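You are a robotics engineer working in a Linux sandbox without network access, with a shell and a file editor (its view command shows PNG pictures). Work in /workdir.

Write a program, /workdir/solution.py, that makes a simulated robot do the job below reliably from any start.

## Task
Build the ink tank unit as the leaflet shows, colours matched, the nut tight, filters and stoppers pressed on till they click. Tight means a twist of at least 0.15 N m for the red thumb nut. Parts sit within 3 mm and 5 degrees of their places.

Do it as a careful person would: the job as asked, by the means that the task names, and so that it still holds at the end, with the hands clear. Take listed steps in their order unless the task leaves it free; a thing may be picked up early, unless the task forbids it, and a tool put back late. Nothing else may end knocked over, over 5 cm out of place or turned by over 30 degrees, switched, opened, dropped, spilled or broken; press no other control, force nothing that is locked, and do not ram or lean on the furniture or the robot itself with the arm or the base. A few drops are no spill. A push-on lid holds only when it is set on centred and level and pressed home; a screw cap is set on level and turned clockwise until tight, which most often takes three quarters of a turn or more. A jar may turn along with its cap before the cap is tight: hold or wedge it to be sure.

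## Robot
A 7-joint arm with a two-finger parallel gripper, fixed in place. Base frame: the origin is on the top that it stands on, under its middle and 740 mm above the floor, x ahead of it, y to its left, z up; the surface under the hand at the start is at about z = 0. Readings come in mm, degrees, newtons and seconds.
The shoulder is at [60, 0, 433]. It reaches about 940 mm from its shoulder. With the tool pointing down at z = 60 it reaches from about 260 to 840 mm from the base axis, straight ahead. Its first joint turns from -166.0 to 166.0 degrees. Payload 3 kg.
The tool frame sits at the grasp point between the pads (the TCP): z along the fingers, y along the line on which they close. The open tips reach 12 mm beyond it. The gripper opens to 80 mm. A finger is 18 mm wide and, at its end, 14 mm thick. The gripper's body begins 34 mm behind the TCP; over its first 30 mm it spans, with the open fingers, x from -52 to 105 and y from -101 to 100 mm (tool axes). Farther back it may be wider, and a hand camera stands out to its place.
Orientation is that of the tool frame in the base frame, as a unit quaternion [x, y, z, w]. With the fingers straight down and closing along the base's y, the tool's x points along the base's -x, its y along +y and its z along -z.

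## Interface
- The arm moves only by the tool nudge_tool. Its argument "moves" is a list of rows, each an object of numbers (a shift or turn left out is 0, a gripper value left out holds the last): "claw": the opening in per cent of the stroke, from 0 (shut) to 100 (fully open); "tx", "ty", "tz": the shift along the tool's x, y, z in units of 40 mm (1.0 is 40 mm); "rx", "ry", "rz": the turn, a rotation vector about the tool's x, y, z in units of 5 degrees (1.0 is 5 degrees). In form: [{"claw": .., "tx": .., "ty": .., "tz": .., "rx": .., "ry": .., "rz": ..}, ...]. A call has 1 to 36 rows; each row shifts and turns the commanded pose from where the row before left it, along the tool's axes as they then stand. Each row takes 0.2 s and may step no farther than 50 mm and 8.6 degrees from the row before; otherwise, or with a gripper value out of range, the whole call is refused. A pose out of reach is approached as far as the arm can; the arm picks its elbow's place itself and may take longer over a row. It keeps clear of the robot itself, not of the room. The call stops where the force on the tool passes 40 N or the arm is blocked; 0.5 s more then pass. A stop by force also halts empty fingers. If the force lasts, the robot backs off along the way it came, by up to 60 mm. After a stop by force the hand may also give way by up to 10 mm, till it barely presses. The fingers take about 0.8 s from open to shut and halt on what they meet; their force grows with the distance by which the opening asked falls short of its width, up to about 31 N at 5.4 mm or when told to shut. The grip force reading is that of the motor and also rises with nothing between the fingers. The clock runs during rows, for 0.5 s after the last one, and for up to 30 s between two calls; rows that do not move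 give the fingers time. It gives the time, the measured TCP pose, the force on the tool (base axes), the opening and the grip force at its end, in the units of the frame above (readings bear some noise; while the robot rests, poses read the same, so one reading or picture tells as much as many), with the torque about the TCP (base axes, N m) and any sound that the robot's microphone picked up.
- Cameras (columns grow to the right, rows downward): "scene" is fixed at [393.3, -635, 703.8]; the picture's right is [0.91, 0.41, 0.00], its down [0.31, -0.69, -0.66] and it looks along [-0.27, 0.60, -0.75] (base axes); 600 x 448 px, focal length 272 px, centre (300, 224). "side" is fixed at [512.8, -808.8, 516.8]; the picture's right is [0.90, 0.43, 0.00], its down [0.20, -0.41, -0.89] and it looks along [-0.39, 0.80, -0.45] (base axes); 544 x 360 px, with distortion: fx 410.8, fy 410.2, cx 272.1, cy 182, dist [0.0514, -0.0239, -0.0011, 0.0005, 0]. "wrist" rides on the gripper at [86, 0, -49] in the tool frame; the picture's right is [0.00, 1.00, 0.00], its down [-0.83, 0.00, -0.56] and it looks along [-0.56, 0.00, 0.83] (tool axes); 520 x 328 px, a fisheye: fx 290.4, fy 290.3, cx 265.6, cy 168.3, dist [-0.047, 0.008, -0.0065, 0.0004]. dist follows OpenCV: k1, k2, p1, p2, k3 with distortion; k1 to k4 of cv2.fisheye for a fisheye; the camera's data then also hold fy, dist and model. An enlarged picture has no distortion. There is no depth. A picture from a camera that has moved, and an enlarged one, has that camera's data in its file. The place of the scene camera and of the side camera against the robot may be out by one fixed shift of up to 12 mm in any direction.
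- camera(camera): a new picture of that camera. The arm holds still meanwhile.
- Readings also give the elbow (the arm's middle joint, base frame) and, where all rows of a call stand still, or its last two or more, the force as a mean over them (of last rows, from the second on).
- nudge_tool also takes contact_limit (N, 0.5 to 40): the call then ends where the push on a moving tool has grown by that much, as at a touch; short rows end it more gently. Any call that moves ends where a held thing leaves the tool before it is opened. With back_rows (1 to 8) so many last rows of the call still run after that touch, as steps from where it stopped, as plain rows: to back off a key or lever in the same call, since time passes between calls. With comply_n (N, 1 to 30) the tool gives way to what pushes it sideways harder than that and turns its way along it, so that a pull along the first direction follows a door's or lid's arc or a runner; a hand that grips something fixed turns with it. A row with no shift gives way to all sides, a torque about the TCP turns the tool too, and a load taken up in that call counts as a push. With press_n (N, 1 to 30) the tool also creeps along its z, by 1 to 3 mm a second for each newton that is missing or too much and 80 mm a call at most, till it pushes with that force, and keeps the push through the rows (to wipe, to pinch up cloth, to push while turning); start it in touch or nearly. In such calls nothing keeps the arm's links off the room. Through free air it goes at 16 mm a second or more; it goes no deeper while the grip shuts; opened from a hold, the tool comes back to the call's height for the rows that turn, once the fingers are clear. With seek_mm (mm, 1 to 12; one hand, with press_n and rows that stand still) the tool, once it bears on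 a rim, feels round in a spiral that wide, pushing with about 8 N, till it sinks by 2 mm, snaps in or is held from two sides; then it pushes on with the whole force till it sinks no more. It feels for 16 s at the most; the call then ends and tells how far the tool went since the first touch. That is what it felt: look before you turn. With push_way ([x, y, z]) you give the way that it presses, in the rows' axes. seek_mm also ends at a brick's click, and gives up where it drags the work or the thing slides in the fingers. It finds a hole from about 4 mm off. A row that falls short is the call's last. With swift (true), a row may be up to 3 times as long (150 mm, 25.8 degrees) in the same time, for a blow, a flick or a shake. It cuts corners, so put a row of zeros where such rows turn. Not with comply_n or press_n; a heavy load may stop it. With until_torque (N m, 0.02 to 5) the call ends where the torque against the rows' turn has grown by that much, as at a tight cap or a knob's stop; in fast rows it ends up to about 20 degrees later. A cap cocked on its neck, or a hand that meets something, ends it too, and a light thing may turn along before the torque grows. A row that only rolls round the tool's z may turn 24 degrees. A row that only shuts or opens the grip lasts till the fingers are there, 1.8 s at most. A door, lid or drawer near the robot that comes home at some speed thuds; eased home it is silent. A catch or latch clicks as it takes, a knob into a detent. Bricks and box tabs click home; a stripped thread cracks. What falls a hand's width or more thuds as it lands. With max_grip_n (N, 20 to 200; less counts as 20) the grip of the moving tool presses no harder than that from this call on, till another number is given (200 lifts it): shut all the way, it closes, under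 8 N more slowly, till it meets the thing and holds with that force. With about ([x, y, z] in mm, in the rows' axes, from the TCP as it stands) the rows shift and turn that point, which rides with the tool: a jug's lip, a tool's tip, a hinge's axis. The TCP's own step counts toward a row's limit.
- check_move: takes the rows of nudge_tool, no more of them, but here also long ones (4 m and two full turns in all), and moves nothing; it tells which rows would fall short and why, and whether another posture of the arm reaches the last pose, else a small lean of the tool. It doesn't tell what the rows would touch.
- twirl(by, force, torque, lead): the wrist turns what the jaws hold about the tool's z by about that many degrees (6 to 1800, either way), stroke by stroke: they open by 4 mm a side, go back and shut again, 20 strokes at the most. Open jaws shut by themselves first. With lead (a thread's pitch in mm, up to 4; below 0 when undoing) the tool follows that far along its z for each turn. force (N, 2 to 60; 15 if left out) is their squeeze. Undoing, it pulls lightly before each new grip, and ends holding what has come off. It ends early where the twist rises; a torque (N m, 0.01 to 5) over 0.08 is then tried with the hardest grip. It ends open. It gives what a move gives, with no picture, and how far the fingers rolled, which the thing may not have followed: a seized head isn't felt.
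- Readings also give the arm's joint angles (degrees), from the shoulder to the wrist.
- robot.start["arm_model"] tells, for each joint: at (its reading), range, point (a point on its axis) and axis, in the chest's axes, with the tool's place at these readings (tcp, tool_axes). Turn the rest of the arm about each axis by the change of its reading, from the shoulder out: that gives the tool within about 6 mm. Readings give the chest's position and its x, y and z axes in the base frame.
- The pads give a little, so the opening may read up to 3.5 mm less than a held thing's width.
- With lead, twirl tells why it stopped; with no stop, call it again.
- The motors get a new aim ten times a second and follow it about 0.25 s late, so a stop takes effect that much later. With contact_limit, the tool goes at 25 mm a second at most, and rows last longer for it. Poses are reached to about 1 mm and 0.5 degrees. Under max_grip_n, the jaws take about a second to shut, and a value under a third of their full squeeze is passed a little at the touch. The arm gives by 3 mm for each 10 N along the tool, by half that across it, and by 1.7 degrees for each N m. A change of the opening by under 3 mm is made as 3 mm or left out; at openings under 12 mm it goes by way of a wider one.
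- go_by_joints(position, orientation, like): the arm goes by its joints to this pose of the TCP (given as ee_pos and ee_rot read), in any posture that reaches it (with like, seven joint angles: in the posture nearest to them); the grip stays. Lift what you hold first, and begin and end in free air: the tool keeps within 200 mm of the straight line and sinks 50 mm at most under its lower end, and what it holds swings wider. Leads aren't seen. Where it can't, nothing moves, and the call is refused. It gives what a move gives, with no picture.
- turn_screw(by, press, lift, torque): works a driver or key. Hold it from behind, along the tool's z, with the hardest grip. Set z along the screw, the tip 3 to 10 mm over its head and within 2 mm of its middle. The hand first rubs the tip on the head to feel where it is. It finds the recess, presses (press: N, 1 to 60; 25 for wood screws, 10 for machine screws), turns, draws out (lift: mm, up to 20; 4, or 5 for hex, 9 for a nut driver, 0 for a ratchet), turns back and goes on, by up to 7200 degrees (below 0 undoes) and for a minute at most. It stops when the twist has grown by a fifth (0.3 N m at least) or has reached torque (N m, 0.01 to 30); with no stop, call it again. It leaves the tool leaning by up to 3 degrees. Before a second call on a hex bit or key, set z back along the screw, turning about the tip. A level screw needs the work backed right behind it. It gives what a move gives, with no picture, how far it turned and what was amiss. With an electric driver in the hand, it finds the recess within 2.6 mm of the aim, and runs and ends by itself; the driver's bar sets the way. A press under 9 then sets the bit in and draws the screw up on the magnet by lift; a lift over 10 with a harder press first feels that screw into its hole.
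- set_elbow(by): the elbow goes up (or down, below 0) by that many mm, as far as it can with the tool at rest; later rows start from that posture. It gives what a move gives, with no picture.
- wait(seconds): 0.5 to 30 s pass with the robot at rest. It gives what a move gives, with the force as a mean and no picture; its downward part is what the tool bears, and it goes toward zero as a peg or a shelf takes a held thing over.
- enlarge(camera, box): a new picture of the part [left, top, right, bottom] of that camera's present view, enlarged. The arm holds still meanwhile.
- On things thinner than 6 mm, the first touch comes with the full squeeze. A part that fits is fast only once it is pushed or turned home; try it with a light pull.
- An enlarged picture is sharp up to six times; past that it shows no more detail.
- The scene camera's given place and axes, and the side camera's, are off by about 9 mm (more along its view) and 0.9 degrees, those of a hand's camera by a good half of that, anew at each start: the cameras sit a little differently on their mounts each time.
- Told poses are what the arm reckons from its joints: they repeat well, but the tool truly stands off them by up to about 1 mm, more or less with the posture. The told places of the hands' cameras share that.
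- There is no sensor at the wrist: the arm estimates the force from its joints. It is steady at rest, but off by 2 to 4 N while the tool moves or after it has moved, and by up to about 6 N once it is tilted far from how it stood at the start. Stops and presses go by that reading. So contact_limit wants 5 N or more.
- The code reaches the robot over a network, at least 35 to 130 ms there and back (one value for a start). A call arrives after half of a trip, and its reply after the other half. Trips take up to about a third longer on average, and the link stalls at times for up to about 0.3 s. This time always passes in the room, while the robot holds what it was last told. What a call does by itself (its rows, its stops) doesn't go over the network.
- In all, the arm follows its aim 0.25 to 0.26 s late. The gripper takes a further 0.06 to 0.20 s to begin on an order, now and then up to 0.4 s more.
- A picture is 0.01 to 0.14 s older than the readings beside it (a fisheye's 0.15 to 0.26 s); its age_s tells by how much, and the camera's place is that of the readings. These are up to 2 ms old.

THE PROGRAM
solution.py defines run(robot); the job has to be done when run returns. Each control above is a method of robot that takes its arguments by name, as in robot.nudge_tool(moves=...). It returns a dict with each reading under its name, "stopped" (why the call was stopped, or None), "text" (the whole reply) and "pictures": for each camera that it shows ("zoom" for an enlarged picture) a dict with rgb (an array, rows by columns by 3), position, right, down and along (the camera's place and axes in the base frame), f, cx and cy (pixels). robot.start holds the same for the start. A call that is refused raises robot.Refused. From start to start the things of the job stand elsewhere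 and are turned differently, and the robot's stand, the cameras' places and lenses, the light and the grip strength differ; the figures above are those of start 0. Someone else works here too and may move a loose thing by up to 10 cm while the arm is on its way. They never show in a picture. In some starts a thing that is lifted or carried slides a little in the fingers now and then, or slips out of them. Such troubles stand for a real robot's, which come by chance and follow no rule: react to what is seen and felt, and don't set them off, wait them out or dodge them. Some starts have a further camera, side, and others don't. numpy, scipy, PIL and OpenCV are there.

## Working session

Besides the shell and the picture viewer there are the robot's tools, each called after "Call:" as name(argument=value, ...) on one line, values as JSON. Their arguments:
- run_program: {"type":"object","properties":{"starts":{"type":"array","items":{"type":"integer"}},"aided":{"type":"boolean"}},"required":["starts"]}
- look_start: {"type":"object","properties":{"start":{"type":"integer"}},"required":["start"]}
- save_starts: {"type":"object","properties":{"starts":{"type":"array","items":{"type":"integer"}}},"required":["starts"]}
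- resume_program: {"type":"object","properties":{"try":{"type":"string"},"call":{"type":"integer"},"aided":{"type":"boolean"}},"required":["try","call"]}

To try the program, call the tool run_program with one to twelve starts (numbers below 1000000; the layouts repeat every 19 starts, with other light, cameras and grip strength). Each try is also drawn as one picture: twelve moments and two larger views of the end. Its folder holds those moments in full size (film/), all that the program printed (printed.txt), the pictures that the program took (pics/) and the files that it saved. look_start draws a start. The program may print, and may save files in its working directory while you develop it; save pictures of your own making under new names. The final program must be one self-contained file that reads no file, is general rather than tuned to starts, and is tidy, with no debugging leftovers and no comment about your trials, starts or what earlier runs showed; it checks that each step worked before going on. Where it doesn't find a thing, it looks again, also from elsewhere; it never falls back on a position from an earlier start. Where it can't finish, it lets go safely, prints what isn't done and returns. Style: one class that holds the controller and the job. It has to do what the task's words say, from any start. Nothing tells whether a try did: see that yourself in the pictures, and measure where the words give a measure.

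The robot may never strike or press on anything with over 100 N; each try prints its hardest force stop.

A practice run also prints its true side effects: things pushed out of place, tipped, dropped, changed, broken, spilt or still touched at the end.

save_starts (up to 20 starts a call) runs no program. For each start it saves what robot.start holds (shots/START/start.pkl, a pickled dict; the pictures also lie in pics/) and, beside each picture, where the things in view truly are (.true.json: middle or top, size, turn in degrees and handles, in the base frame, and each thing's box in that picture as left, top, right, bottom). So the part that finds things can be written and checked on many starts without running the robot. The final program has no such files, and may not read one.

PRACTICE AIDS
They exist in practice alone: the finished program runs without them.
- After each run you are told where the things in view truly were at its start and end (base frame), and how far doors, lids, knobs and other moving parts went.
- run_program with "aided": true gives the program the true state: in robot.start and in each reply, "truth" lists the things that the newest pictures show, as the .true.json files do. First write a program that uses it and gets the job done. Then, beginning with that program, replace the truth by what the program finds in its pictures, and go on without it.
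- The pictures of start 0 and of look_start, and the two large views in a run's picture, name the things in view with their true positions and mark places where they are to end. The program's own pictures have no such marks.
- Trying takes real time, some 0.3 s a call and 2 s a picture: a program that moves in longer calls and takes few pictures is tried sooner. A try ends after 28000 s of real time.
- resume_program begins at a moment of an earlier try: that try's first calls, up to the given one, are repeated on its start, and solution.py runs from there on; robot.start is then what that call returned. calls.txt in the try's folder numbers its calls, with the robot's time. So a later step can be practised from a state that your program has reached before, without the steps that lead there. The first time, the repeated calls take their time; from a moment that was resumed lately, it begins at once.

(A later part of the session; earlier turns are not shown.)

Call:
run_program(starts=[78,79,81,85,86,90,91,93,94,95,96,101])

```text
start 78: the program ran to its end; ended at 1423 s after 762 calls; force stops 0; side effects: none; picture: runs/048_start78/film.png
truly, at the start (base frame, mm): ink tank holder middle [266.0, 50.0, 53.0], turned -90.0 degrees; cyan ink tank middle [269.0, 240.0, 48.0], turned -90.0 degrees; magenta ink tank middle [405.0, 140.0, 42.0], turned 98.0 degrees; yellow ink tank middle [195.0, 240.0, 48.0], turned -90.0 degrees; black ink tank middle [416.0, 239.0, 48.0], turned -43.0 degrees; clamp bar middle [286.0, 360.0, 19.0], turned 0.0 degrees; cyan stopper middle [214.0, -397.0, 8.0], turned -165.0 degrees; cyan air filter middle [364.0, -244.0, 15.0], turned -136.0 degrees; magenta stopper middle [21.0, -161.0, 8.0], turned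 16.0 degrees; magenta air filter middle [285.0, -231.0, 15.0], turned 62.0 degrees; yellow stopper middle [229.0, -326.0, 14.0], turned -11.0 degrees; yellow air filter middle [361.0, 17.0, 9.0], turned 10.0 degrees; black stopper middle [174.0, -173.0, 14.0], turned -16.0 degrees; black air filter middle [419.0, -232.0, 15.0], turned 64.0 degrees; red thumb nut middle [363.0, -299.0, 14.0], turned 19.0 degrees; ink fittings tray middle [303.0, -235.0, 8.0], turned -89.0 degrees
truly, at the end (base frame, mm): ink tank holder middle [266.0, 49.0, 53.0], turned -90.0 degrees; cyan ink tank middle [266.0, 128.0, 51.0], turned -90.0 degrees; magenta ink tank middle [265.0, 81.0, 51.0], turned -90.0 degrees; yellow ink tank middle [266.0, 18.0, 51.0], turned -90.0 degrees; black ink tank middle [266.0, -28.0, 51.0], turned -90.0 degrees; clamp bar middle [266.0, 50.0, 90.0], turned 90.0 degrees; cyan stopper middle [250.0, 128.0, 96.0], turned -13.0 degrees; cyan air filter middle [282.0, 128.0, 97.0], turned -12.0 degrees; magenta stopper middle [249.0, 81.0, 96.0], turned -4.0 degrees; magenta air filter middle [281.0, 81.0, 97.0], turned 22.0 degrees; yellow stopper middle [250.0, 18.0, 96.0], turned 40.0 degrees; yellow air filter middle [282.0, 18.0, 97.0], turned -23.0 degrees; black stopper middle [250.0, -28.0, 96.0], turned 11.0 degrees; black air filter middle [282.0, -28.0, 97.0], turned 11.0 degrees; red thumb nut middle [266.0, 49.0, 102.0], turned -116.0 degrees; ink unit leaflet middle [586.0, 50.0, 133.0], turned -90.0 degrees
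The ink tank unit is built.

start 79: the program ran to its end; ended at 1513 s after 805 calls; force stops 0; side effects: none; picture: runs/048_start79/film.png
truly, at the start (base frame, mm): ink tank holder middle [266.0, 150.0, 53.0], turned -90.0 degrees; cyan ink tank middle [257.0, 394.0, 48.0], turned 86.0 degrees; magenta ink tank middle [379.0, 354.0, 48.0], turned 139.0 degrees; yellow ink tank middle [195.0, 340.0, 48.0], turned -90.0 degrees; black ink tank middle [408.0, 104.0, 42.0], turned 63.0 degrees; clamp bar middle [286.0, 460.0, 19.0], turned 0.0 degrees; cyan stopper middle [182.0, -311.0, 8.0], turned -151.0 degrees; cyan air filter middle [430.0, -82.0, 14.0], turned -161.0 degrees; magenta stopper middle [181.0, -251.0, 14.0], turned -16.0 degrees; magenta air filter middle [387.0, -103.0, 14.0], turned -41.0 degrees; yellow stopper middle [90.0, -270.0, 8.0], turned -132.0 degrees; yellow air filter middle [388.0, -16.0, 14.0], turned 155.0 degrees; black stopper middle [246.0, -226.0, 14.0], turned -14.0 degrees; black air filter middle [306.0, -270.0, 14.0], turned -124.0 degrees; red thumb nut middle [379.0, -177.0, 14.0], turned 168.0 degrees; ink fittings tray middle [306.0, -140.0, 8.0], turned -90.0 degrees
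truly, at the end (base frame, mm): ink tank holder middle [266.0, 150.0, 53.0], turned -89.0 degrees; cyan ink tank middle [265.0, 228.0, 51.0], turned -89.0 degrees; magenta ink tank middle [266.0, 182.0, 51.0], turned -89.0 degrees; yellow ink tank middle [267.0, 118.0, 51.0], turned -90.0 degrees; black ink tank middle [267.0, 72.0, 51.0], turned -89.0 degrees; clamp bar middle [266.0, 150.0, 90.0], turned 90.0 degrees; cyan stopper middle [249.0, 228.0, 96.0], turned 11.0 degrees; cyan air filter middle [281.0, 229.0, 97.0], turned 12.0 degrees; magenta stopper middle [250.0, 182.0, 96.0], turned 170.0 degrees; magenta air filter middle [282.0, 183.0, 97.0], turned 21.0 degrees; yellow stopper middle [251.0, 118.0, 96.0], turned -125.0 degrees; yellow air filter middle [283.0, 118.0, 97.0], turned 1.0 degrees; black stopper middle [251.0, 72.0, 96.0], turned -49.0 degrees; black air filter middle [283.0, 72.0, 97.0], turned -11.0 degrees; red thumb nut middle [266.0, 150.0, 102.0], turned 23.0 degrees; ink unit leaflet middle [586.0, 150.0, 133.0], turned -90.0 degrees
The ink tank unit is built.

start 81: the program ran to its end; ended at 1742 s after 916 calls; force stops 0; side effects: none; picture: runs/048_start81/film.png
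truly, at the start (base frame, mm): ink tank holder middle [506.0, 201.0, 53.0], turned -135.0 degrees; cyan ink tank middle [540.0, 513.0, 42.0], turned -38.0 degrees; magenta ink tank middle [747.0, 228.0, 48.0], turned -135.0 degrees; yellow ink tank middle [638.0, 430.0, 48.0], turned 12.0 degrees; black ink tank middle [621.0, 121.0, 42.0], turned -66.0 degrees; clamp bar middle [740.0, 406.0, 19.0], turned -45.0 degrees; cyan stopper middle [281.0, 41.0, 14.0], turned 148.0 degrees; cyan air filter middle [334.0, -143.0, 15.0], turned -40.0 degrees; magenta stopper middle [173.0, -98.0, 8.0], turned -143.0 degrees; magenta air filter middle [308.0, -32.0, 15.0], turned 78.0 degrees; yellow stopper middle [216.0, -12.0, 14.0], turned 157.0 degrees; yellow air filter middle [551.0, 98.0, 9.0], turned 28.0 degrees; black stopper middle [213.0, 160.0, 8.0], turned -98.0 degrees; black air filter middle [431.0, -97.0, 15.0], turned 86.0 degrees; red thumb nut middle [386.0, -48.0, 14.0], turned -10.0 degrees
truly, at the end (base frame, mm): ink tank holder middle [452.0, 228.0, 53.0], turned -133.0 degrees; cyan ink tank middle [504.0, 286.0, 51.0], turned -133.0 degrees; magenta ink tank middle [473.0, 252.0, 51.0], turned -133.0 degrees; yellow ink tank middle [431.0, 205.0, 51.0], turned -133.0 degrees; black ink tank middle [399.0, 171.0, 51.0], turned -133.0 degrees; clamp bar middle [452.0, 228.0, 90.0], turned -132.0 degrees; cyan stopper middle [492.0, 297.0, 96.0], turned -47.0 degrees; cyan air filter middle [516.0, 275.0, 98.0], turned -31.0 degrees; magenta stopper middle [461.0, 263.0, 96.0], turned 23.0 degrees; magenta air filter middle [485.0, 241.0, 98.0], turned 8.0 degrees; yellow stopper middle [419.0, 215.0, 96.0], turned 170.0 degrees; yellow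 air filter middle [442.0, 194.0, 98.0], turned -39.0 degrees; black stopper middle [388.0, 182.0, 96.0], turned 107.0 degrees; black air filter middle [411.0, 160.0, 97.0], turned -65.0 degrees; red thumb nut middle [452.0, 228.0, 102.0], turned 75.0 degrees; ink fittings tray middle [347.0, -40.0, 8.0], turned -132.0 degrees
Trouble with the cyan tank: the unit is no longer where it was.
Trouble with the black tank: the held thing left the tool.
Trouble with the magenta filter: the held thing left the tool.
The ink tank unit is built.

start 85: the program ran to its end; ended at 3579 s after 2234 calls; force stops 0; side effects: none; picture: runs/048_start85/film.png
truly, at the start (base frame, mm): ink tank holder middle [450.0, 266.0, 53.0], turned 0.0 degrees; cyan ink tank middle [196.0, 207.0, 48.0], turned -76.0 degrees; magenta ink tank middle [487.0, 429.0, 42.0], turned -54.0 degrees; yellow ink tank middle [260.0, 195.0, 48.0], turned 0.0 degrees; black ink tank middle [376.0, 380.0, 42.0], turned -68.0 degrees; clamp bar middle [140.0, 286.0, 19.0], turned 90.0 degrees; cyan stopper middle [690.0, 87.0, 8.0], turned 171.0 degrees; cyan air filter middle [676.0, 273.0, 15.0], turned -145.0 degrees; magenta stopper middle [687.0, 14.0, 8.0], turned 72.0 degrees; magenta air filter middle [711.0, 399.0, 15.0], turned 100.0 degrees; yellow stopper middle [825.0, 132.0, 8.0], turned -149.0 degrees; yellow air filter middle [631.0, 355.0, 15.0], turned 91.0 degrees; black stopper middle [735.0, 178.0, 14.0], turned 152.0 degrees; black air filter middle [786.0, 390.0, 15.0], turned 12.0 degrees; red thumb nut middle [778.0, 311.0, 14.0], turned -5.0 degrees
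truly, at the end (base frame, mm): ink tank holder middle [450.0, 266.0, 53.0], turned 0.0 degrees; cyan ink tank middle [371.0, 266.0, 51.0], turned 0.0 degrees; magenta ink tank middle [418.0, 266.0, 51.0], turned 1.0 degrees; yellow ink tank middle [482.0, 266.0, 51.0], turned 0.0 degrees; black ink tank middle [528.0, 265.0, 51.0], turned 0.0 degrees; clamp bar middle [449.0, 265.0, 90.0], turned 180.0 degrees; cyan stopper middle [690.0, 87.0, 8.0], turned 171.0 degrees; cyan air filter middle [570.0, 150.0, 10.0], turned 50.0 degrees; magenta stopper middle [687.0, 14.0, 8.0], turned 72.0 degrees; magenta air filter middle [418.0, 282.0, 97.0], turned 87.0 degrees; yellow stopper middle [825.0, 132.0, 8.0], turned -149.0 degrees; yellow air filter middle [482.0, 282.0, 97.0], turned 67.0 degrees; black stopper middle [735.0, 179.0, 14.0], turned 75.0 degrees; black air filter middle [528.0, 281.0, 97.0], turned 69.0 degrees; red thumb nut middle [450.0, 266.0, 102.0], turned 59.0 degrees; ink tank tray middle [160.0, 306.0, 7.0], turned 0.0 degrees
Trouble with the cyan tank: the held thing left the tool.
Trouble with the black tank: stopped in row 4: the held thing left the tool.
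Trouble with the cyan filter: the held thing left the tool.
Trouble with the cyan filter: I don't find the cyan filter.
Trouble with the cyan filter: I don't find the cyan filter.
Trouble with the cyan filter: I don't find the cyan filter.
Trouble with the cyan filter: I don't find the cyan filter.
Trouble with the cyan filter: I don't find the cyan filter.
Trouble with the cyan filter: I don't find the cyan filter.
Trouble with the cyan filter: I don't find the cyan filter.
Trouble with the cyan filter: I don't find the cyan filter.
Trouble with the cyan filter: I don't find the cyan filter.
Trouble with the cyan filter: I don't find the cyan filter.
Trouble with the cyan filter: I don't find the cyan filter.
Trouble with the cyan filter: I don't find the cyan filter.
Not done: cyan filter, cyan stopper, magenta stopper, yellow stopper, black stopper.

start 86: the program ran to its end; ended at 1830 s after 957 calls; force stops 0; side effects: none; picture: runs/048_start86/film.png
truly, at the start (base frame, mm): ink tank holder middle [266.0, 250.0, 53.0], turned -90.0 degrees; cyan ink tank middle [269.0, 440.0, 48.0], turned -90.0 degrees; magenta ink tank middle [387.0, 238.0, 42.0], turned 72.0 degrees; yellow ink tank middle [195.0, 440.0, 48.0], turned -90.0 degrees; black ink tank middle [343.0, 440.0, 48.0], turned -90.0 degrees; clamp bar middle [286.0, 560.0, 19.0], turned 0.0 degrees; cyan stopper middle [226.0, -132.0, 14.0], turned 170.0 degrees; cyan air filter middle [306.0, -191.0, 15.0], turned -128.0 degrees; magenta stopper middle [234.0, -3.0, 14.0], turned -145.0 degrees; magenta air filter middle [317.0, -152.0, 14.0], turned 71.0 degrees; yellow stopper middle [169.0, 11.0, 14.0], turned -57.0 degrees; yellow air filter middle [388.0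, 310.0, 9.0], turned -95.0 degrees; black stopper middle [229.0, -196.0, 15.0], turned 91.0 degrees; black air filter middle [264.0, -134.0, 15.0], turned 92.0 degrees; red thumb nut middle [338.0, -51.0, 14.0], turned -118.0 degrees; ink fittings tray middle [302.0, -65.0, 8.0], turned -92.0 degrees
truly, at the end (base frame, mm): ink tank holder middle [267.0, 248.0, 53.0], turned -91.0 degrees; cyan ink tank middle [268.0, 325.0, 51.0], turned -91.0 degrees; magenta ink tank middle [267.0, 280.0, 51.0], turned -91.0 degrees; yellow ink tank middle [267.0, 216.0, 51.0], turned -90.0 degrees; black ink tank middle [266.0, 170.0, 51.0], turned -91.0 degrees; clamp bar middle [268.0, 247.0, 90.0], turned -91.0 degrees; cyan stopper middle [252.0, 326.0, 96.0], turned 58.0 degrees; cyan air filter middle [284.0, 325.0, 98.0], turned 33.0 degrees; magenta stopper middle [251.0, 280.0, 96.0], turned 139.0 degrees; magenta air filter middle [283.0, 280.0, 98.0], turned 21.0 degrees; yellow stopper middle [251.0, 216.0, 96.0], turned 176.0 degrees; yellow air filter middle [283.0, 216.0, 98.0], turned -21.0 degrees; black stopper middle [250.0, 170.0, 96.0], turned 11.0 degrees; black air filter middle [282.0, 170.0, 97.0], turned -29.0 degrees; red thumb nut middle [267.0, 248.0, 102.0], turned 15.0 degrees; ink unit leaflet middle [586.0, 250.0, 133.0], turned -90.0 degrees
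The ink tank unit is built.

start 90: the program ran to its end; ended at 1371 s after 716 calls; force stops 0; side effects: none; picture: runs/048_start90/film.png
truly, at the start (base frame, mm): ink tank holder middle [436.0, -59.0, 53.0], turned -45.0 degrees; cyan ink tank middle [303.0, 77.0, 48.0], turned -45.0 degrees; magenta ink tank middle [515.0, 28.0, 42.0], turned -167.0 degrees; yellow ink tank middle [260.0, 117.0, 48.0], turned -56.0 degrees; black ink tank middle [459.0, 76.0, 42.0], turned -140.0 degrees; clamp bar middle [230.0, 174.0, 19.0], turned 45.0 degrees; cyan stopper middle [451.0, -338.0, 8.0], turned 145.0 degrees; cyan air filter middle [706.0, -264.0, 15.0], turned -146.0 degrees; magenta stopper middle [669.0, -387.0, 14.0], turned 68.0 degrees; magenta air filter middle [786.0, -267.0, 14.0], turned 155.0 degrees; yellow stopper middle [702.0, -407.0, 14.0], turned 61.0 degrees; yellow air filter middle [613.0, 10.0, 9.0], turned -168.0 degrees; black stopper middle [565.0, -452.0, 8.0], turned 160.0 degrees; black air filter middle [768.0, -306.0, 14.0], turned 136.0 degrees; red thumb nut middle [666.0, -246.0, 14.0], turned -179.0 degrees
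truly, at the end (base frame, mm): ink tank holder middle [435.0, -59.0, 53.0], turned -45.0 degrees; cyan ink tank middle [381.0, -4.0, 51.0], turned -45.0 degrees; magenta ink tank middle [413.0, -36.0, 51.0], turned -45.0 degrees; yellow ink tank middle [458.0, -82.0, 51.0], turned -45.0 degrees; black ink tank middle [490.0, -114.0, 51.0], turned -45.0 degrees; clamp bar middle [436.0, -59.0, 90.0], turned -46.0 degrees; cyan stopper middle [369.0, -15.0, 96.0], turned -32.0 degrees; cyan air filter middle [392.0, 8.0, 97.0], turned 33.0 degrees; magenta stopper middle [401.0, -47.0, 96.0], turned 2.0 degrees; magenta air filter middle [424.0, -25.0, 97.0], turned 61.0 degrees; yellow stopper middle [447.0, -93.0, 96.0], turned -106.0 degrees; yellow air filter middle [469.0, -70.0, 97.0], turned 47.0 degrees; black stopper middle [479.0, -126.0, 96.0], turned -80.0 degrees; black air filter middle [502.0, -103.0, 97.0], turned 56.0 degrees; red thumb nut middle [435.0, -59.0, 102.0], turned 1.0 degrees
Trouble with the cyan stopper: the cyan stopper is no longer where it was.
The ink tank unit is built.

start 91: the program ran to its end; ended at 1357 s after 732 calls; force stops 0; side effects: none; picture: runs/048_start91/film.png
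truly, at the start (base frame, mm): ink tank holder middle [266.0, 50.0, 53.0], turned -90.0 degrees; cyan ink tank middle [269.0, 240.0, 48.0], turned -90.0 degrees; magenta ink tank middle [381.0, -40.0, 42.0], turned -159.0 degrees; yellow ink tank middle [195.0, 240.0, 48.0], turned -90.0 degrees; black ink tank middle [390.0, 122.0, 42.0], turned 108.0 degrees; clamp bar middle [286.0, 360.0, 19.0], turned 0.0 degrees; cyan stopper middle [97.0, -408.0, 8.0], turned 25.0 degrees; cyan air filter middle [328.0, -349.0, 15.0], turned 166.0 degrees; magenta stopper middle [52.0, -347.0, 8.0], turned 21.0 degrees; magenta air filter middle [365.0, -366.0, 15.0], turned 112.0 degrees; yellow stopper middle [245.0, -276.0, 14.0], turned 75.0 degrees; yellow air filter middle [371.0, 32.0, 9.0], turned -148.0 degrees; black stopper middle [172.0, -187.0, 14.0], turned -168.0 degrees; black air filter middle [264.0, -74.0, 8.0], turned 90.0 degrees; red thumb nut middle [398.0, -265.0, 14.0], turned 142.0 degrees; ink fittings tray middle [306.0, -240.0, 8.0], turned -90.0 degrees
truly, at the end (base frame, mm): ink tank holder middle [266.0, 50.0, 53.0], turned -90.0 degrees; cyan ink tank middle [267.0, 129.0, 51.0], turned -90.0 degrees; magenta ink tank middle [266.0, 83.0, 51.0], turned -90.0 degrees; yellow ink tank middle [267.0, 18.0, 51.0], turned -90.0 degrees; black ink tank middle [266.0, -27.0, 51.0], turned -90.0 degrees; clamp bar middle [266.0, 51.0, 90.0], turned 90.0 degrees; cyan stopper middle [251.0, 129.0, 96.0], turned 1.0 degrees; cyan air filter middle [283.0, 129.0, 98.0], turned -11.0 degrees; magenta stopper middle [250.0, 83.0, 96.0], turned -82.0 degrees; magenta air filter middle [282.0, 83.0, 98.0], turned -1.0 degrees; yellow stopper middle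 [251.0, 18.0, 96.0], turned 178.0 degrees; yellow air filter middle [283.0, 18.0, 98.0], turned -11.0 degrees; black stopper middle [250.0, -28.0, 96.0], turned -10.0 degrees; black air filter middle [282.0, -27.0, 98.0], turned 169.0 degrees; red thumb nut middle [266.0, 50.0, 102.0], turned -6.0 degrees; ink unit leaflet middle [586.0, 50.0, 133.0], turned -90.0 degrees
The ink tank unit is built.

start 93: the program ran to its end; ended at 1434 s after 780 calls; force stops 0; side effects: none; picture: runs/048_start93/film.png
truly, at the start (base frame, mm): ink tank holder middle [266.0, 50.0, 53.0], turned -90.0 degrees; cyan ink tank middle [228.0, 305.0, 48.0], turned 41.0 degrees; magenta ink tank middle [387.0, 271.0, 48.0], turned -118.0 degrees; yellow ink tank middle [195.0, 240.0, 48.0], turned -90.0 degrees; black ink tank middle [368.0, 123.0, 42.0], turned 39.0 degrees; clamp bar middle [286.0, 360.0, 19.0], turned 0.0 degrees; cyan stopper middle [141.0, -377.0, 8.0], turned 16.0 degrees; cyan air filter middle [370.0, -179.0, 15.0], turned 141.0 degrees; magenta stopper middle [56.0, -165.0, 8.0], turned -23.0 degrees; magenta air filter middle [351.0, -352.0, 15.0], turned 172.0 degrees; yellow stopper middle [52.0, -265.0, 8.0], turned -144.0 degrees; yellow air filter middle [402.0, -4.0, 9.0], turned 169.0 degrees; black stopper middle [241.0, -334.0, 14.0], turned -76.0 degrees; black air filter middle [316.0, -360.0, 15.0], turned -21.0 degrees; red thumb nut middle [408.0, -222.0, 14.0], turned -65.0 degrees; ink unit leaflet middle [586.0, 50.0, 133.0], turned -90.0 degrees
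truly, at the end (base frame, mm): ink tank holder middle [267.0, 51.0, 53.0], turned -90.0 degrees; cyan ink tank middle [267.0, 129.0, 51.0], turned -90.0 degrees; magenta ink tank middle [266.0, 83.0, 51.0], turned -90.0 degrees; yellow ink tank middle [267.0, 19.0, 51.0], turned -90.0 degrees; black ink tank middle [267.0, -27.0, 51.0], turned -90.0 degrees; clamp bar middle [266.0, 51.0, 90.0], turned 90.0 degrees; cyan stopper middle [251.0, 129.0, 96.0], turned 1.0 degrees; cyan air filter middle [283.0, 129.0, 97.0], turned 11.0 degrees; magenta stopper middle [250.0, 83.0, 96.0], turned 28.0 degrees; magenta air filter middle [282.0, 83.0, 97.0], turned 45.0 degrees; yellow stopper middle [251.0, 19.0, 96.0], turned 105.0 degrees; yellow air filter middle [283.0, 18.0, 97.0], turned -24.0 degrees; black stopper middle [251.0, -27.0, 96.0], turned 11.0 degrees; black air filter middle [283.0, -27.0, 97.0], turned -34.0 degrees; red thumb nut middle [267.0, 51.0, 102.0], turned 104.0 degrees; ink unit leaflet middle [586.0, 50.0, 133.0], turned -90.0 degrees
Trouble with the black filter: the black filter is no longer where it was.
The ink tank unit is built.

start 94: the program ran to its end; ended at 1457 s after 779 calls; force stops 1, the hardest at 40 N; side effects: none; picture: runs/048_start94/film.png
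truly, at the start (base frame, mm): ink tank holder middle [400.0, 266.0, 53.0], turned 0.0 degrees; cyan ink tank middle [210.0, 269.0, 48.0], turned 0.0 degrees; magenta ink tank middle [438.0, 354.0, 42.0], turned -9.0 degrees; yellow ink tank middle [210.0, 195.0, 48.0], turned 0.0 degrees; black ink tank middle [340.0, 443.0, 42.0], turned 0.0 degrees; clamp bar middle [90.0, 286.0, 19.0], turned 90.0 degrees; cyan stopper middle [694.0, 170.0, 14.0], turned -17.0 degrees; cyan air filter middle [727.0, 338.0, 15.0], turned 72.0 degrees; magenta stopper middle [732.0, 169.0, 14.0], turned 73.0 degrees; magenta air filter middle [784.0, 340.0, 15.0], turned -166.0 degrees; yellow stopper middle [722.0, 231.0, 14.0], turned 113.0 degrees; yellow air filter middle [588.0, 378.0, 15.0], turned 7.0 degrees; black stopper middle [667.0, 93.0, 8.0], turned 37.0 degrees; black air filter middle [668.0, 356.0, 15.0], turned 104.0 degrees; red thumb nut middle [648.0, 311.0, 14.0], turned -61.0 degrees; ink tank tray middle [110.0, 306.0, 7.0], turned 0.0 degrees
truly, at the end (base frame, mm): ink tank holder middle [395.0, 263.0, 53.0], turned -1.0 degrees; cyan ink tank middle [317.0, 265.0, 51.0], turned -1.0 degrees; magenta ink tank middle [363.0, 263.0, 51.0], turned -1.0 degrees; yellow ink tank middle [428.0, 264.0, 51.0], turned -1.0 degrees; black ink tank middle [474.0, 263.0, 51.0], turned -1.0 degrees; clamp bar middle [396.0, 264.0, 90.0], turned 179.0 degrees; cyan stopper middle [317.0, 249.0, 96.0], turned 123.0 degrees; cyan air filter middle [317.0, 281.0, 97.0], turned 97.0 degrees; magenta stopper middle [363.0, 248.0, 96.0], turned -90.0 degrees; magenta air filter middle [363.0, 280.0, 97.0], turned 29.0 degrees; yellow stopper middle [428.0, 248.0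, 96.0], turned -58.0 degrees; yellow air filter middle [428.0, 280.0, 97.0], turned 28.0 degrees; black stopper middle [473.0, 247.0, 96.0], turned 89.0 degrees; black air filter middle [474.0, 279.0, 97.0], turned 90.0 degrees; red thumb nut middle [395.0, 263.0, 102.0], turned -22.0 degrees
Trouble with the cyan tank: stopped in row 8: the force on the tool passed its limit at 40 N (the readings are from after the stop).
Trouble with the magenta filter: the held thing left the tool.
Trouble with the yellow filter: stopped in row 4: the held thing left the tool.
The ink tank unit is built.

start 95: the program ran to its end; ended at 1728 s after 924 calls; force stops 0; side effects: none; picture: runs/048_start95/film.png
truly, at the start (base frame, mm): ink tank holder middle [266.0, 50.0, 53.0], turned -90.0 degrees; cyan ink tank middle [269.0, 240.0, 48.0], turned -90.0 degrees; magenta ink tank middle [358.0, 147.0, 42.0], turned -34.0 degrees; yellow ink tank middle [195.0, 240.0, 48.0], turned -90.0 degrees; black ink tank middle [365.0, 27.0, 42.0], turned -120.0 degrees; clamp bar middle [286.0, 360.0, 19.0], turned 0.0 degrees; cyan stopper middle [122.0, -309.0, 8.0], turned 23.0 degrees; cyan air filter middle [396.0, -313.0, 14.0], turned -83.0 degrees; magenta stopper middle [41.0, -248.0, 8.0], turned -74.0 degrees; magenta air filter middle [331.0, -328.0, 14.0], turned -118.0 degrees; yellow stopper middle [103.0, -172.0, 8.0], turned 0.0 degrees; yellow air filter middle [356.0, -160.0, 14.0], turned -18.0 degrees; black stopper middle [218.0, -410.0, 8.0], turned 26.0 degrees; black air filter middle [416.0, -235.0, 14.0], turned -157.0 degrees; red thumb nut middle [333.0, -306.0, 14.0], turned 105.0 degrees; ink unit leaflet middle [586.0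, 50.0, 133.0], turned -90.0 degrees
truly, at the end (base frame, mm): ink tank holder middle [266.0, 51.0, 53.0], turned -90.0 degrees; cyan ink tank middle [267.0, 129.0, 51.0], turned -91.0 degrees; magenta ink tank middle [266.0, 83.0, 51.0], turned -91.0 degrees; yellow ink tank middle [266.0, 19.0, 51.0], turned -90.0 degrees; black ink tank middle [265.0, -27.0, 51.0], turned -90.0 degrees; clamp bar middle [265.0, 51.0, 90.0], turned 89.0 degrees; cyan stopper middle [251.0, 129.0, 96.0], turned -101.0 degrees; cyan air filter middle [283.0, 129.0, 97.0], turned -26.0 degrees; magenta stopper middle [250.0, 83.0, 96.0], turned -24.0 degrees; magenta air filter middle [282.0, 83.0, 97.0], turned 7.0 degrees; yellow stopper middle [250.0, 19.0, 96.0], turned 67.0 degrees; yellow air filter middle [282.0, 19.0, 97.0], turned -25.0 degrees; black stopper middle [249.0, -27.0, 96.0], turned 2.0 degrees; black air filter middle [281.0, -27.0, 97.0], turned -162.0 degrees; red thumb nut middle [266.0, 51.0, 102.0], turned -141.0 degrees; ink unit leaflet middle [586.0, 50.0, 133.0], turned -90.0 degrees
Trouble with the black filter: the held thing left the tool.
Trouble with the cyan stopper: the held thing left the tool.
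Trouble with the cyan stopper: the cyan stopper can't be set in as it is held.
Trouble with the magenta stopper: the held thing left the tool.
The ink tank unit is built.

start 96: the program ran to its end; ended at 1258 s after 643 calls; force stops 0; side effects: none; picture: runs/048_start96/film.png
truly, at the start (base frame, mm): ink tank holder middle [500.0, 216.0, 53.0], turned 0.0 degrees; cyan ink tank middle [310.0, 219.0, 48.0], turned 0.0 degrees; magenta ink tank middle [287.0, 294.0, 48.0], turned -70.0 degrees; yellow ink tank middle [248.0, 191.0, 48.0], turned -162.0 degrees; black ink tank middle [478.0, 319.0, 42.0], turned 170.0 degrees; clamp bar middle [190.0, 236.0, 19.0], turned 90.0 degrees; cyan stopper middle [785.0, 27.0, 8.0], turned -115.0 degrees; cyan air filter middle [814.0, 286.0, 15.0], turned 82.0 degrees; magenta stopper middle [716.0, -9.0, 8.0], turned 46.0 degrees; magenta air filter middle [799.0, 361.0, 15.0], turned 14.0 degrees; yellow stopper middle [723.0, 197.0, 14.0], turned -159.0 degrees; yellow air filter middle [691.0, 311.0, 15.0], turned -110.0 degrees; black stopper middle [702.0, 38.0, 8.0], turned -112.0 degrees; black air filter middle [833.0, 322.0, 15.0], turned 61.0 degrees; red thumb nut middle [792.0, 222.0, 14.0], turned -178.0 degrees
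truly, at the end (base frame, mm): ink tank holder middle [497.0, 216.0, 53.0], turned 0.0 degrees; cyan ink tank middle [418.0, 214.0, 51.0], turned 0.0 degrees; magenta ink tank middle [465.0, 216.0, 51.0], turned 1.0 degrees; yellow ink tank middle [529.0, 216.0, 51.0], turned 0.0 degrees; black ink tank middle [575.0, 216.0, 51.0], turned 0.0 degrees; clamp bar middle [497.0, 216.0, 90.0], turned 2.0 degrees; cyan stopper middle [418.0, 198.0, 96.0], turned 129.0 degrees; cyan air filter middle [418.0, 230.0, 97.0], turned 101.0 degrees; magenta stopper middle [465.0, 200.0, 96.0], turned -108.0 degrees; magenta air filter middle [465.0, 232.0, 97.0], turned 110.0 degrees; yellow stopper middle [529.0, 200.0, 96.0], turned -71.0 degrees; yellow air filter middle [529.0, 232.0, 97.0], turned 77.0 degrees; black stopper middle [575.0, 200.0, 96.0], turned -96.0 degrees; black air filter middle [575.0, 232.0, 99.0], turned 94.0 degrees; red thumb nut middle [497.0, 216.0, 102.0], turned -123.0 degrees; ink tank tray middle [210.0, 256.0, 7.0], turned 0.0 degrees
The ink tank unit is built.

start 101: the program ran to its end; ended at 1879 s after 1015 calls; force stops 0; side effects: none; picture: runs/048_start101/film.png
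truly, at the start (base frame, mm): ink tank holder middle [266.0, 50.0, 53.0], turned -90.0 degrees; cyan ink tank middle [247.0, 296.0, 48.0], turned 81.0 degrees; magenta ink tank middle [415.0, 69.0, 42.0], turned -126.0 degrees; yellow ink tank middle [195.0, 240.0, 48.0], turned -90.0 degrees; black ink tank middle [371.0, 142.0, 42.0], turned 99.0 degrees; clamp bar middle [286.0, 360.0, 19.0], turned 0.0 degrees; cyan stopper middle [232.0, -395.0, 9.0], turned -91.0 degrees; cyan air filter middle [379.0, -259.0, 15.0], turned -39.0 degrees; magenta stopper middle [58.0, -204.0, 8.0], turned -102.0 degrees; magenta air filter middle [366.0, -300.0, 15.0], turned 5.0 degrees; yellow stopper middle [1.0, -199.0, 8.0], turned -149.0 degrees; yellow air filter middle [407.0, -19.0, 9.0], turned -98.0 degrees; black stopper middle [174.0, -320.0, 14.0], turned -78.0 degrees; black air filter middle [319.0, -288.0, 15.0], turned 143.0 degrees; red thumb nut middle [382.0, -218.0, 14.0], turned 23.0 degrees; ink fittings tray middle [306.0, -240.0, 8.0], turned -90.0 degrees
truly, at the end (base frame, mm): ink tank holder middle [267.0, 49.0, 53.0], turned -90.0 degrees; cyan ink tank middle [268.0, 127.0, 51.0], turned -90.0 degrees; magenta ink tank middle [267.0, 81.0, 51.0], turned -91.0 degrees; yellow ink tank middle [267.0, 17.0, 51.0], turned -90.0 degrees; black ink tank middle [266.0, -29.0, 51.0], turned -91.0 degrees; clamp bar middle [267.0, 50.0, 90.0], turned -91.0 degrees; cyan stopper middle [252.0, 127.0, 96.0], turned -145.0 degrees; cyan air filter middle [284.0, 127.0, 97.0], turned 1.0 degrees; magenta stopper middle [251.0, 81.0, 96.0], turned -165.0 degrees; magenta air filter middle [283.0, 81.0, 97.0], turned 21.0 degrees; yellow stopper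 middle [251.0, 17.0, 96.0], turned 115.0 degrees; yellow air filter middle [283.0, 17.0, 97.0], turned -8.0 degrees; black stopper middle [250.0, -29.0, 96.0], turned -13.0 degrees; black air filter middle [282.0, -29.0, 97.0], turned -148.0 degrees; red thumb nut middle [267.0, 49.0, 102.0], turned 95.0 degrees; ink unit leaflet middle [582.0, 30.0, 133.0], turned -91.0 degrees
Trouble with the black tank: the held thing left the tool.
Trouble with the yellow filter: the held thing left the tool.
Trouble with the cyan stopper: the held thing left the tool.
The ink tank unit is built.
```

```bash
cd /workdir; sed -n '/== black filter/,/== cyan stopper/p' runs/048_start96/log.txt | cut -c1-330 | tail -32
```

```text
  fit222 close_on black filter share 0.78 ev 3.5 moved [ 0.3 -0.1 -0. ] [-0.  0.  0.] 
   #408 nudge_tool {'contact_limit': 7.0} [827.4 318.   21.7] F [ 1.2 -2.3 -0.5] gap 24.4   
  lower left 0.0
   #409 nudge_tool {} [827.4 318.1  21.8] F [ 1.  -2.7  0.1] gap 15.5   
  fit223 check_grip black filter share 0.87 ev 5.2 moved [ 0.2 -1.7 -0.4] [-2.5  0.5  0. ] 
  fit224 sight_unit holder share 0.65 ev 4.3 moved [ 0.7  1.1 -0.5] [-0.  -0.  -0.4] 
  fit225 sight_unit holder share 0.65 ev 4.3 moved [ 0.7  1.1 -0.5] [-0.  -0.  -0.4] 
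  fit226 sight_unit black tank share 0.87 ev 4.5 moved [ 0.1 -0.8 -0.1] [-0.1  0.   0.2] 
   #424 nudge_tool {'contact_limit': 7.0} [576.3 240.  112.2] F [ 0.5 -2.   0.2] gap 15.5   
  lower left 0.0
   #425 nudge_tool {'contact_limit': 7.0} [575.5 240.  111.5] F [ 0.5 -3.3 -0.8] gap 15.5  stopped in row 3: the force on the tool changed by as much as was asked 
  lower left 6.9
   #426 nudge_tool {'press_n': 28.0, 'seek_mm': 3} [575.5 240.6 106.6] F [-0.9 -3.4  2.2] gap 15.5  the tool went since the first touch: [-0.3, 0.6, -0.1] | stopped in row 10: it sank and bears again, or is held from two sides 
  set_on done
   #429 nudge_tool {} [575.2 240.6 140.3] F [ 0.8 -2.6 -0.2] gap 0.0   
  fit227 sight_unit holder share 0.52 ev 2.7 moved [-0.9  0.4 -0.8] [-0.   0.   0.4] 
  fit228 sight_unit holder share 0.52 ev 2.7 moved [-0.9  0.4 -0.7] [-0.   0.   0.4] 
  fit229 sight_unit black tank share 0.73 ev 3.8 moved [-0.1  0.3 -0. ] [-0.2 -0.  -0.9] 
  fit230 height_on_seat black filter share 0.87 ev 4.6 moved [ 0.2 -0.1  1.4] [-0.8  0.1  0. ] 
  fit231 height_on_seat black filter share 0.87 ev 4.6 moved [ 0.2 -0.1  1.4] [-0.8  0.1  0. ] 
  fit232 height_on_seat black filter share 0.86 ev 4.5 moved [ 0.2 -0.1 -1.5] [-0.8  0.1  0. ] 
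  fit233 height_on_seat black filter share 0.86 ev 4.5 moved [ 0.2 -0.1 -1.5] [-0.8  0.1  0. ] 
  fit234 height_on_seat black filter share 0.29 ev -1.2 moved [0.2 0.  1.2] [ 1.  -0.8  0. ] 
  fit235 height_on_seat black filter share 0.86 ev 4.6 moved [ 0.2 -0.2 -4.4] [-0.6  0.1  0. ] 
  fit236 height_on_seat black filter share 0.32 ev -0.8 moved [ 0.2 -0.  -0.1] [-6.2  0.2  0. ] 
  fit237 height_on_seat black filter share 0.19 ev -2.3 moved [0.2 0.2 2.9] [ 4.7 -1.9  0. ] 
  height 1.3837991433514532
   #439 nudge_tool {'contact_limit': 7.0} [574.1 234.2 123.7] F [-0.9 -3.2  0.8] gap 0.0  stopped in row 12: the force on the tool changed by as much as was asked 
  lower left 6.3
   #440 nudge_tool {'press_n': 30.0} [575.4 235.4 122.5] F [-10.6  -6.   30.5] gap 0.0  heard: snap 'snap'
   #441 nudge_tool {} [573.7 234.  143.8] F [ 0.3 -2.1 -1.4] gap 0.0  heard: pop 'pop'
== cyan stopper call 442 t 931 cpu 176
```

```bash
cd /workdir && grep -n -m1 -B6 -A42 "cyan filter: the held" runs/048_start85/log.txt | cut -c1-200; grep -n -B8 -A3 "passed its limit" runs/048_start94/log.txt | cut -c1-260 | head -14
```

```text
300-  take201 cost 5.4 w 17 tool z [-0.36, -0.25, -0.9] at [678.7 273.2  21.7] part in hand [-10.8   0.   13. ] 2.1s
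301-  fit202 close_on cyan filter share 0.87 ev 4.2 moved [ 0.1 -0.5 -0. ] [ 0.  -0.  -0.1] 
302-   #372 nudge_tool {'contact_limit': 7.0} [678.9 273.2  22.6] F [-0.5 -0.2 -0.5] gap 24.6   
303-  lower left 0.0
304-   #373 nudge_tool {} [678.7 273.2  22.2] F [-0.6 -0.2 -0.4] gap 15.7   
305-   #378 go_by_joints {} [621.9 123.8 115.6] F [ 1.8 -1.6  0.5] gap 0.0  stopped: the held thing left the tool 
306:!! Trouble with the cyan filter: the held thing left the tool.
307-  RECOVER
308-== cyan filter call 381 t 772 cpu 172
309-  sight203 examine cyan filter [] 0.0s
310-  sight204 search cyan filter ['0.36/-0.3', '0.36/-0.3', '0.32/-0.6'] [567.9 144.8   9.5] axis [-0.3 -1.   0.1]  0.2s
311-  sight205 search cyan filter [] 0.0s
312-  sight206 search cyan filter [] 0.0s
313-  sight207 search cyan filter ['0.56/1.0', '0.44/0.3', '0.30/-0.4'] [570.2 145.4  10.1] axis [-0.  -1.  -0.1]  0.5s
314-  sight208 search cyan filter ['0.42/0.1', '0.39/-0.1', '0.38/-0.2'] [381.  230.5  41.1] axis [1.  0.1 0.1]  0.2s
315-  sight209 search cyan filter ['0.41/0.1', '0.35/-0.3', '0.33/-0.5'] [407.4 221.3  94.7] axis [0.6 0.8 0. ]  0.2s
316-  sight210 examine cyan filter ['0.41/0.2', '0.37/-0.4', '0.26/-1.9'] [570.7 147.   11.3] axis [-0.1 -0.9 -0.3]  0.9s
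317-  sight211 examine cyan filter ['0.37/-0.5', '0.31/-1.6', '0.22/-2.8'] [568.3 148.3  10.7] axis [-0.4 -0.8 -0.4]  1.4s
318-  sight212 examine cyan filter ['0.25/-1.3', '0.19/-2.5', '0.17/-2.6'] [384.5 233.9  39.4] axis [ 1.  -0.2  0.1]  0.9s
319-  sight213 examine cyan filter ['0.18/-2.9', '0.18/-2.9', '0.17/-3.1'] [395.9 231.7  94.3] axis [ 0.8  0.6 -0. ]  0.9s
320-  sight214 search cyan filter ['0.46/0.5', '0.38/-0.2', '0.33/-0.3'] [378.8 228.8  10.9] axis [0.  1.  0.2]  1.3s
321-  sight215 search cyan filter ['0.51/0.6', '0.33/-0.4', '0.25/-0.9'] [357.3 238.5  41.5] axis [-0.9 -0.  -0.4]  0.5s
322-  sight216 search cyan filter ['0.16/-1.5', '0.22/-1.7', '0.11/-1.9'] [383.9 292.9 100.3] axis [-0.1  0.1 -1. ]  0.6s
323-  sight217 examine cyan filter ['0.27/-1.5', '0.21/-2.4', '0.16/-2.5'] [361.8 232.2  45.8] axis [-0.  -1.   0.1]  0.8s
324-  sight218 examine cyan filter ['0.32/-0.7', '0.31/-0.8', '0.07/-2.6'] [361.5 228.3   4.6] axis [ 0.  1. -0.]  0.7s
325-  sight219 search cyan filter ['0.55/1.0', '0.44/0.2', '0.38/-0.2'] [569.1 148.5   9.9] axis [-0.5 -0.9  0. ]  1.4s
326-  sight220 search cyan filter ['0.35/-0.3', '0.32/-0.7', '0.28/-0.9'] [355.8 242.   40.6] axis [0.8 0.6 0.1]  0.7s
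327-  sight221 search cyan filter ['0.24/-1.5', '0.16/-1.7', '0.16/-1.8'] [347.2 226.2  95.3] axis [-1.  -0.1  0.1]  0.6s
328-  sight222 examine cyan filter ['0.28/-1.7', '0.22/-2.3', '0.22/-2.4'] [567.9 147.8  13.5] axis [-0.5 -0.9  0. ]  0.9s
329-  sight223 search cyan filter ['0.47/0.9', '0.57/0.5', '0.43/0.1'] [570.1 148.7   9.6] axis [0.1 0.3 1. ]  2.0s
330-  sight224 search cyan filter ['0.23/-1.2', '0.24/-1.7', '0.23/-1.8'] [384.1 236.8  39.9] axis [ 0.9 -0.4  0.3]  0.8s
331-  sight225 search cyan filter ['0.26/-1.1', '0.26/-1.1', '0.19/-1.3'] [397.9 212.7  95. ] axis [-1.  -0.1 -0.2]  0.7s
332-  sight226 examine cyan filter ['0.21/-1.5', '0.18/-1.9', '0.01/-2.0'] [363.3 228.9   8.2] axis [0.  1.  0.2]  0.4s
333-  sight227 examine cyan filter [] 0.0s
334-!! Trouble with the cyan filter: I don't find the cyan filter.
335-  RECOVER
336-== cyan filter call 533 t 1003 cpu 194
337-  sight228 examine cyan filter [] 0.0s
338-  sight229 search cyan filter ['0.41/0.1', '0.38/-0.1', '0.32/-0.5'] [567.2 143.4   9.8] axis [-0.3 -0.9  0.2]  0.2s
339-  sight230 search cyan filter [] 0.0s
340-  sight231 search cyan filter [] 0.0s
341-  sight232 examine cyan filter ['0.30/-1.5', '0.26/-1.8', '0.24/-2.1'] [571.9 146.6  11. ] axis [ 0.1 -1.  -0.3]  0.8s
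342-  sight233 search cyan filter ['0.54/0.9', '0.33/-0.4', '0.28/-0.7'] [570.1 144.4  10.1] axis [-0. -1. -0.]  0.4s
343-  sight234 search cyan filter ['0.50/0.6', '0.39/-0.1', '0.36/-0.2'] [379.9 230.3  41.5] axis [1.  0.  0.2]  0.2s
344-  sight235 search cyan filter ['0.34/-0.4', '0.29/-0.7', '0.27/-0.9'] [417.3 209.5  96.4] axis [ 0.9 -0.5  0.1]  0.2s
345-  sight236 examine cyan filter ['0.18/-2.6', '0.16/-2.7', '0.18/-3.0'] [394.  234.9  43.6] axis [-1.  -0.1  0.1]  0.8s
346-  sight237 search cyan filter ['0.50/0.7', '0.43/0.4', '0.39/-0.2'] [379.3 229.5   8.7] axis [-0.   1.   0.3]  1.7s
347-  sight238 search cyan filter ['0.47/0.5', '0.46/0.4', '0.29/-0.6'] [387.3 241.3  43.6] axis [-0.1  1.   0.2]  0.6s
348-  sight239 search cyan filter ['0.20/-1.2', '0.22/-1.7', '0.17/-2.0'] [383.8 290.4 100.6] axis [-0.  0. -1.]  0.7s
61-   #100 nudge_tool {'contact_limit': 7.0} [211.6 268.9  81.1] F [0.7 0.2 2.3] gap 58.1   
62-  lower left 0.0
63-   #101 nudge_tool {} [211.5 268.8  81.2] F [0.5 0.1 1.7] gap 49.3   
64-  fit58 check_grip cyan tank share 0.83 ev 6.6 moved [-1.4  0.2 -1.2] [0.1 0.9 0.7] 
65-  fit59 sight_unit holder share 0.86 ev 6.3 moved [-0.1  0.5 -0.5] [-0. -0. -0.] 
66-  fit60 sight_unit holder share 0.86 ev 6.3 moved [-0.1  0.5 -0.5] [-0. -0. -0.] 
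67-   #111 nudge_tool {'contact_limit': 7.0} [323.5 266.7 107.7] F [-0.5  0.   0.5] gap 49.3   
68-  lower left 0.0
69:   #112 nudge_tool {'contact_limit': 7.0} [322.7 266.7  85.5] F [ 0.9 -0.9  0.5] gap 49.3 [ 47.  27.  -2. 155.  -2.  -2.  48.] stops so far: 1, the hardest at 40 N | stopped in row 8: the force on the tool passed its limit at 40 N (the readings are from aft
70:!! Trouble with the cyan tank: stopped in row 8: the force on the tool passed its limit at 40 N (the readings are from after the stop).
71-  RECOVER
72-== cyan tank call 117 t 217 cpu 114
73-  sight61 examine holder ['0.86/14.1', '0.37/-1.0', '0.36/-1.2'] [399.8 266.2  14.5] axis [ 0. -0.  1.]  6.1s
```

```bash
cd /workdir && grep -c "pop" runs/*/log.txt | grep -v ":0"; grep -h -o "heard: [a-z, ]*" runs/0[34]*/log.txt | sort | uniq -c; grep "press_n': 30" runs/0[34]*/log.txt | cut -c1-200; grep -h "press_n': 28" runs/04[4-8]*/log.txt | grep -v snap | cut -c1-250; grep -h "press_n': 28" runs/04[4-8]*/log.txt | wc -l
```

```text
runs/048_start96/log.txt:1
      1 heard: pop 
    469 heard: snap 
     17 heard: thud 
      2 heard: thud, thud 
runs/039_start5/log.txt:   #489 nudge_tool {'press_n': 30.0} [463.3 134.3 121.7] F [-5.2 -3.3 28.5] gap 0.0  heard: snap 'snap'
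runs/039_start5/log.txt:   #501 nudge_tool {'press_n': 30.0} [462.8 134.4 121.6] F [-7.  -1.3 31.2] gap 0.0   
runs/039_start5/log.txt:   #513 nudge_tool {'press_n': 30.0} [463.3 132.6 121.9] F [-6.1 -3.6 28.4] gap 0.0   
runs/039_start5/log.txt:   #525 nudge_tool {'press_n': 30.0} [463.5 133.2 121.7] F [-5.8 -4.3 29.3] gap 0.0   
runs/039_start5/log.txt:   #537 nudge_tool {'press_n': 30.0} [463.9 133.8 121.7] F [-8.7 -2.1 30.8] gap 0.0   
runs/039_start5/log.txt:   #549 nudge_tool {'press_n': 30.0} [463.8 133.9 121.8] F [-7.6 -1.8 28.4] gap 0.0   
runs/039_start5/log.txt:   #561 nudge_tool {'press_n': 30.0} [463.6 134.1 121.6] F [-7.6 -3.8 30.3] gap 0.0   
runs/039_start5/log.txt:   #573 nudge_tool {'press_n': 30.0} [464.2 133.8 121.9] F [-4.7 -5.8 29.6] gap 0.0   
runs/043_start14/log.txt:   #377 nudge_tool {'press_n': 30.0} [424.  -25.3 122. ] F [-5.8  0.2 30.8] gap 0.0  heard: snap 'snap'
runs/043_start5/log.txt:   #370 nudge_tool {'press_n': 30.0} [573.8 243.1 121.7] F [-9.5 -5.  30.5] gap 0.0  heard: snap 'snap'
runs/044_start10/log.txt:   #542 nudge_tool {'press_n': 30.0} [282.6 327.2 121.9] F [-4.8 -4.1 29.7] gap 0.0  heard: snap 'snap'
runs/045_start31/log.txt:   #484 nudge_tool {'press_n': 30.0} [482.7 282.3 122.1] F [-5.2 -6.4 29.2] gap 0.0  heard: snap 'snap'
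runs/045_start44/log.txt:   #533 nudge_tool {'press_n': 30.0} [282.5  16.5 122. ] F [-0.7  1.1 30. ] gap 0.0  heard: snap 'snap'
runs/045_start8/log.txt:   #467 nudge_tool {'press_n': 30.0} [283.5  16.8 121.8] F [ 2.4 -0.9 28.3] gap 0.0  heard: snap 'snap'
runs/046_start64/log.txt:   #753 nudge_tool {'press_n': 30.0} [251.1  19.  118.4] F [ 0.9 -4.5 32.4] gap 0.0  heard: snap 'snap'
runs/046_start66/log.txt:   #502 nudge_tool {'press_n': 30.0} [482.2 283.3 121.9] F [-6.  -3.2 29. ] gap 0.0  heard: snap 'snap'
runs/046_start71/log.txt:   #527 nudge_tool {'press_n': 30.0} [ 499.8 -101.4  121.9] F [-5.8  2.9 28.6] gap 0.0   
runs/046_start71/log.txt:   #538 nudge_tool {'press_n': 30.0} [ 499.9 -101.3  121.9] F [-5.7  2.8 28.3] gap 0.0   
runs/046_start72/log.txt:   #491 nudge_tool {'press_n': 30.0} [282.3  19.4 122.2] F [ 0.4  3.6 29.2] gap 0.0  heard: snap 'snap'
runs/046_start74/log.txt:   #902 nudge_tool {'press_n': 30.0} [260.   23.  118.1] F [ 1.5 -1.9 31.1] gap 0.0  heard: snap 'snap'
runs/046_start75/log.txt:   #758 nudge_tool {'press_n': 30.0} [470.6 243.3 118.4] F [-7.5 -3.9 29.1] gap 0.0  heard: snap 'snap'
runs/047_start83/log.txt:   #610 nudge_tool {'press_n': 30.0} [251.5 126.8 119.7] F [-1.6  5.6 31.4] gap 0.0   
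runs/047_start83/log.txt:   #621 nudge_tool {'press_n': 30.0} [251.  128.  118.4] F [-1.1  5.2 29.6] gap 0.0  heard: snap 'snap'
runs/048_start81/log.txt:   #630 nudge_tool {'press_n': 30.0} [414.4 162.2 122.5] F [-4.9 -5.  30.1] gap 0.0  heard: snap 'snap'
runs/048_start96/log.txt:   #440 nudge_tool {'press_n': 30.0} [575.4 235.4 122.5] F [-10.6  -6.   30.5] gap 0.0  heard: snap 'snap'
   #529 nudge_tool {'press_n': 28.0, 'seek_mm': 3} [290.4 327.9 101.6] F [-0.7  1.1  3.6] gap 15.7  the tool went since the first touch: [1.0, 0.3, -1.3] | stopped in row 10: it sank and bears again, or is held from two sides 
   #470 nudge_tool {'press_n': 28.0, 'seek_mm': 3} [483.  288.4 100.7] F [-0.5 -2.6  3.6] gap 15.7  the tool went since the first touch: [-0.3, 0.2, 0.0] | stopped in row 10: it sank and bears again, or is held from two sides 
   #520 nudge_tool {'press_n': 28.0, 'seek_mm': 3} [291.6  15.8 100.4] F [-2.9 -2.1  2.6] gap 15.8  the tool went since the first touch: [0.7, -0.2, -7.3] | stopped in row 10: it sank and bears again, or is held from two sides 
   #454 nudge_tool {'press_n': 28.0, 'seek_mm': 3} [291.4  15.8 100.4] F [-0.1 -1.5  2.4] gap 15.9  the tool went since the first touch: [-0.1, -0.1, -5.8] | stopped in row 10: it sank and bears again, or is held from two sides 
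   #736 nudge_tool {'press_n': 28.0, 'seek_mm': 3} [251.4  19.6 107.2] F [ 2.2 -0.6  3.9] gap 14.6  the tool went since the first touch: [-0.8, 0.8, -2.3] | stopped in row 10: it sank and bears again, or is held from two sides 
   #488 nudge_tool {'press_n': 28.0, 'seek_mm': 3} [482.9 290.3 100.3] F [ 0.2 -0.4  2.9] gap 15.8  the tool went since the first touch: [-0.4, -0.4, 0.0] | stopped in row 10: it sank and bears again, or is held from two sides 
   #514 nudge_tool {'press_n': 28.0, 'seek_mm': 3} [504.9 -97.5 101.7] F [0.2 0.9 0.8] gap 15.7  the tool went since the first touch: [-1.3, -1.4, -1.3] | stopped in row 10: it sank and bears again, or is held from two sides 
   #477 nudge_tool {'press_n': 28.0, 'seek_mm': 3} [290.9  17.4 100.6] F [-0.2  0.   5. ] gap 15.6  the tool went since the first touch: [-0.7, -0.1, -4.9] | stopped in row 10: it sank and bears again, or is held from two sides 
   #885 nudge_tool {'press_n': 28.0, 'seek_mm': 3} [260.5  23.2 107.6] F [1.3 1.2 1.5] gap 14.4  the tool went since the first touch: [-1.7, 0.8, -2.7] | stopped in row 10: it sank and bears again, or is held from two sides 
   #743 nudge_tool {'press_n': 28.0, 'seek_mm': 3} [472.8 234.9 109.4] F [ 4.2 -7.5 11.5] gap 14.6  the tool went since the first touch: [-6.0, -5.3, -0.2] 
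   #595 nudge_tool {'press_n': 28.0, 'seek_mm': 3} [257.3 127.  108.3] F [0.3 1.5 2.7] gap 14.8  the tool went since the first touch: [-1.9, 1.4, -0.8] | stopped in row 10: it sank and bears again, or is held from two sides 
   #617 nudge_tool {'press_n': 28.0, 'seek_mm': 3} [417.1 155.8 103.6] F [ 0.8 -2.1  1.8] gap 15.6  the tool went since the first touch: [-0.4, -0.9, -0.8] | stopped in row 10: it sank and bears again, or is held from two sides 
   #426 nudge_tool {'press_n': 28.0, 'seek_mm': 3} [575.5 240.6 106.6] F [-0.9 -3.4  2.2] gap 15.5  the tool went since the first touch: [-0.3, 0.6, -0.1] | stopped in row 10: it sank and bears again, or is held from two sides 
380
```

```bash
cd /workdir && python3 dev/rp.py 048_start85 210 211 222
```

```text
(no output)
```

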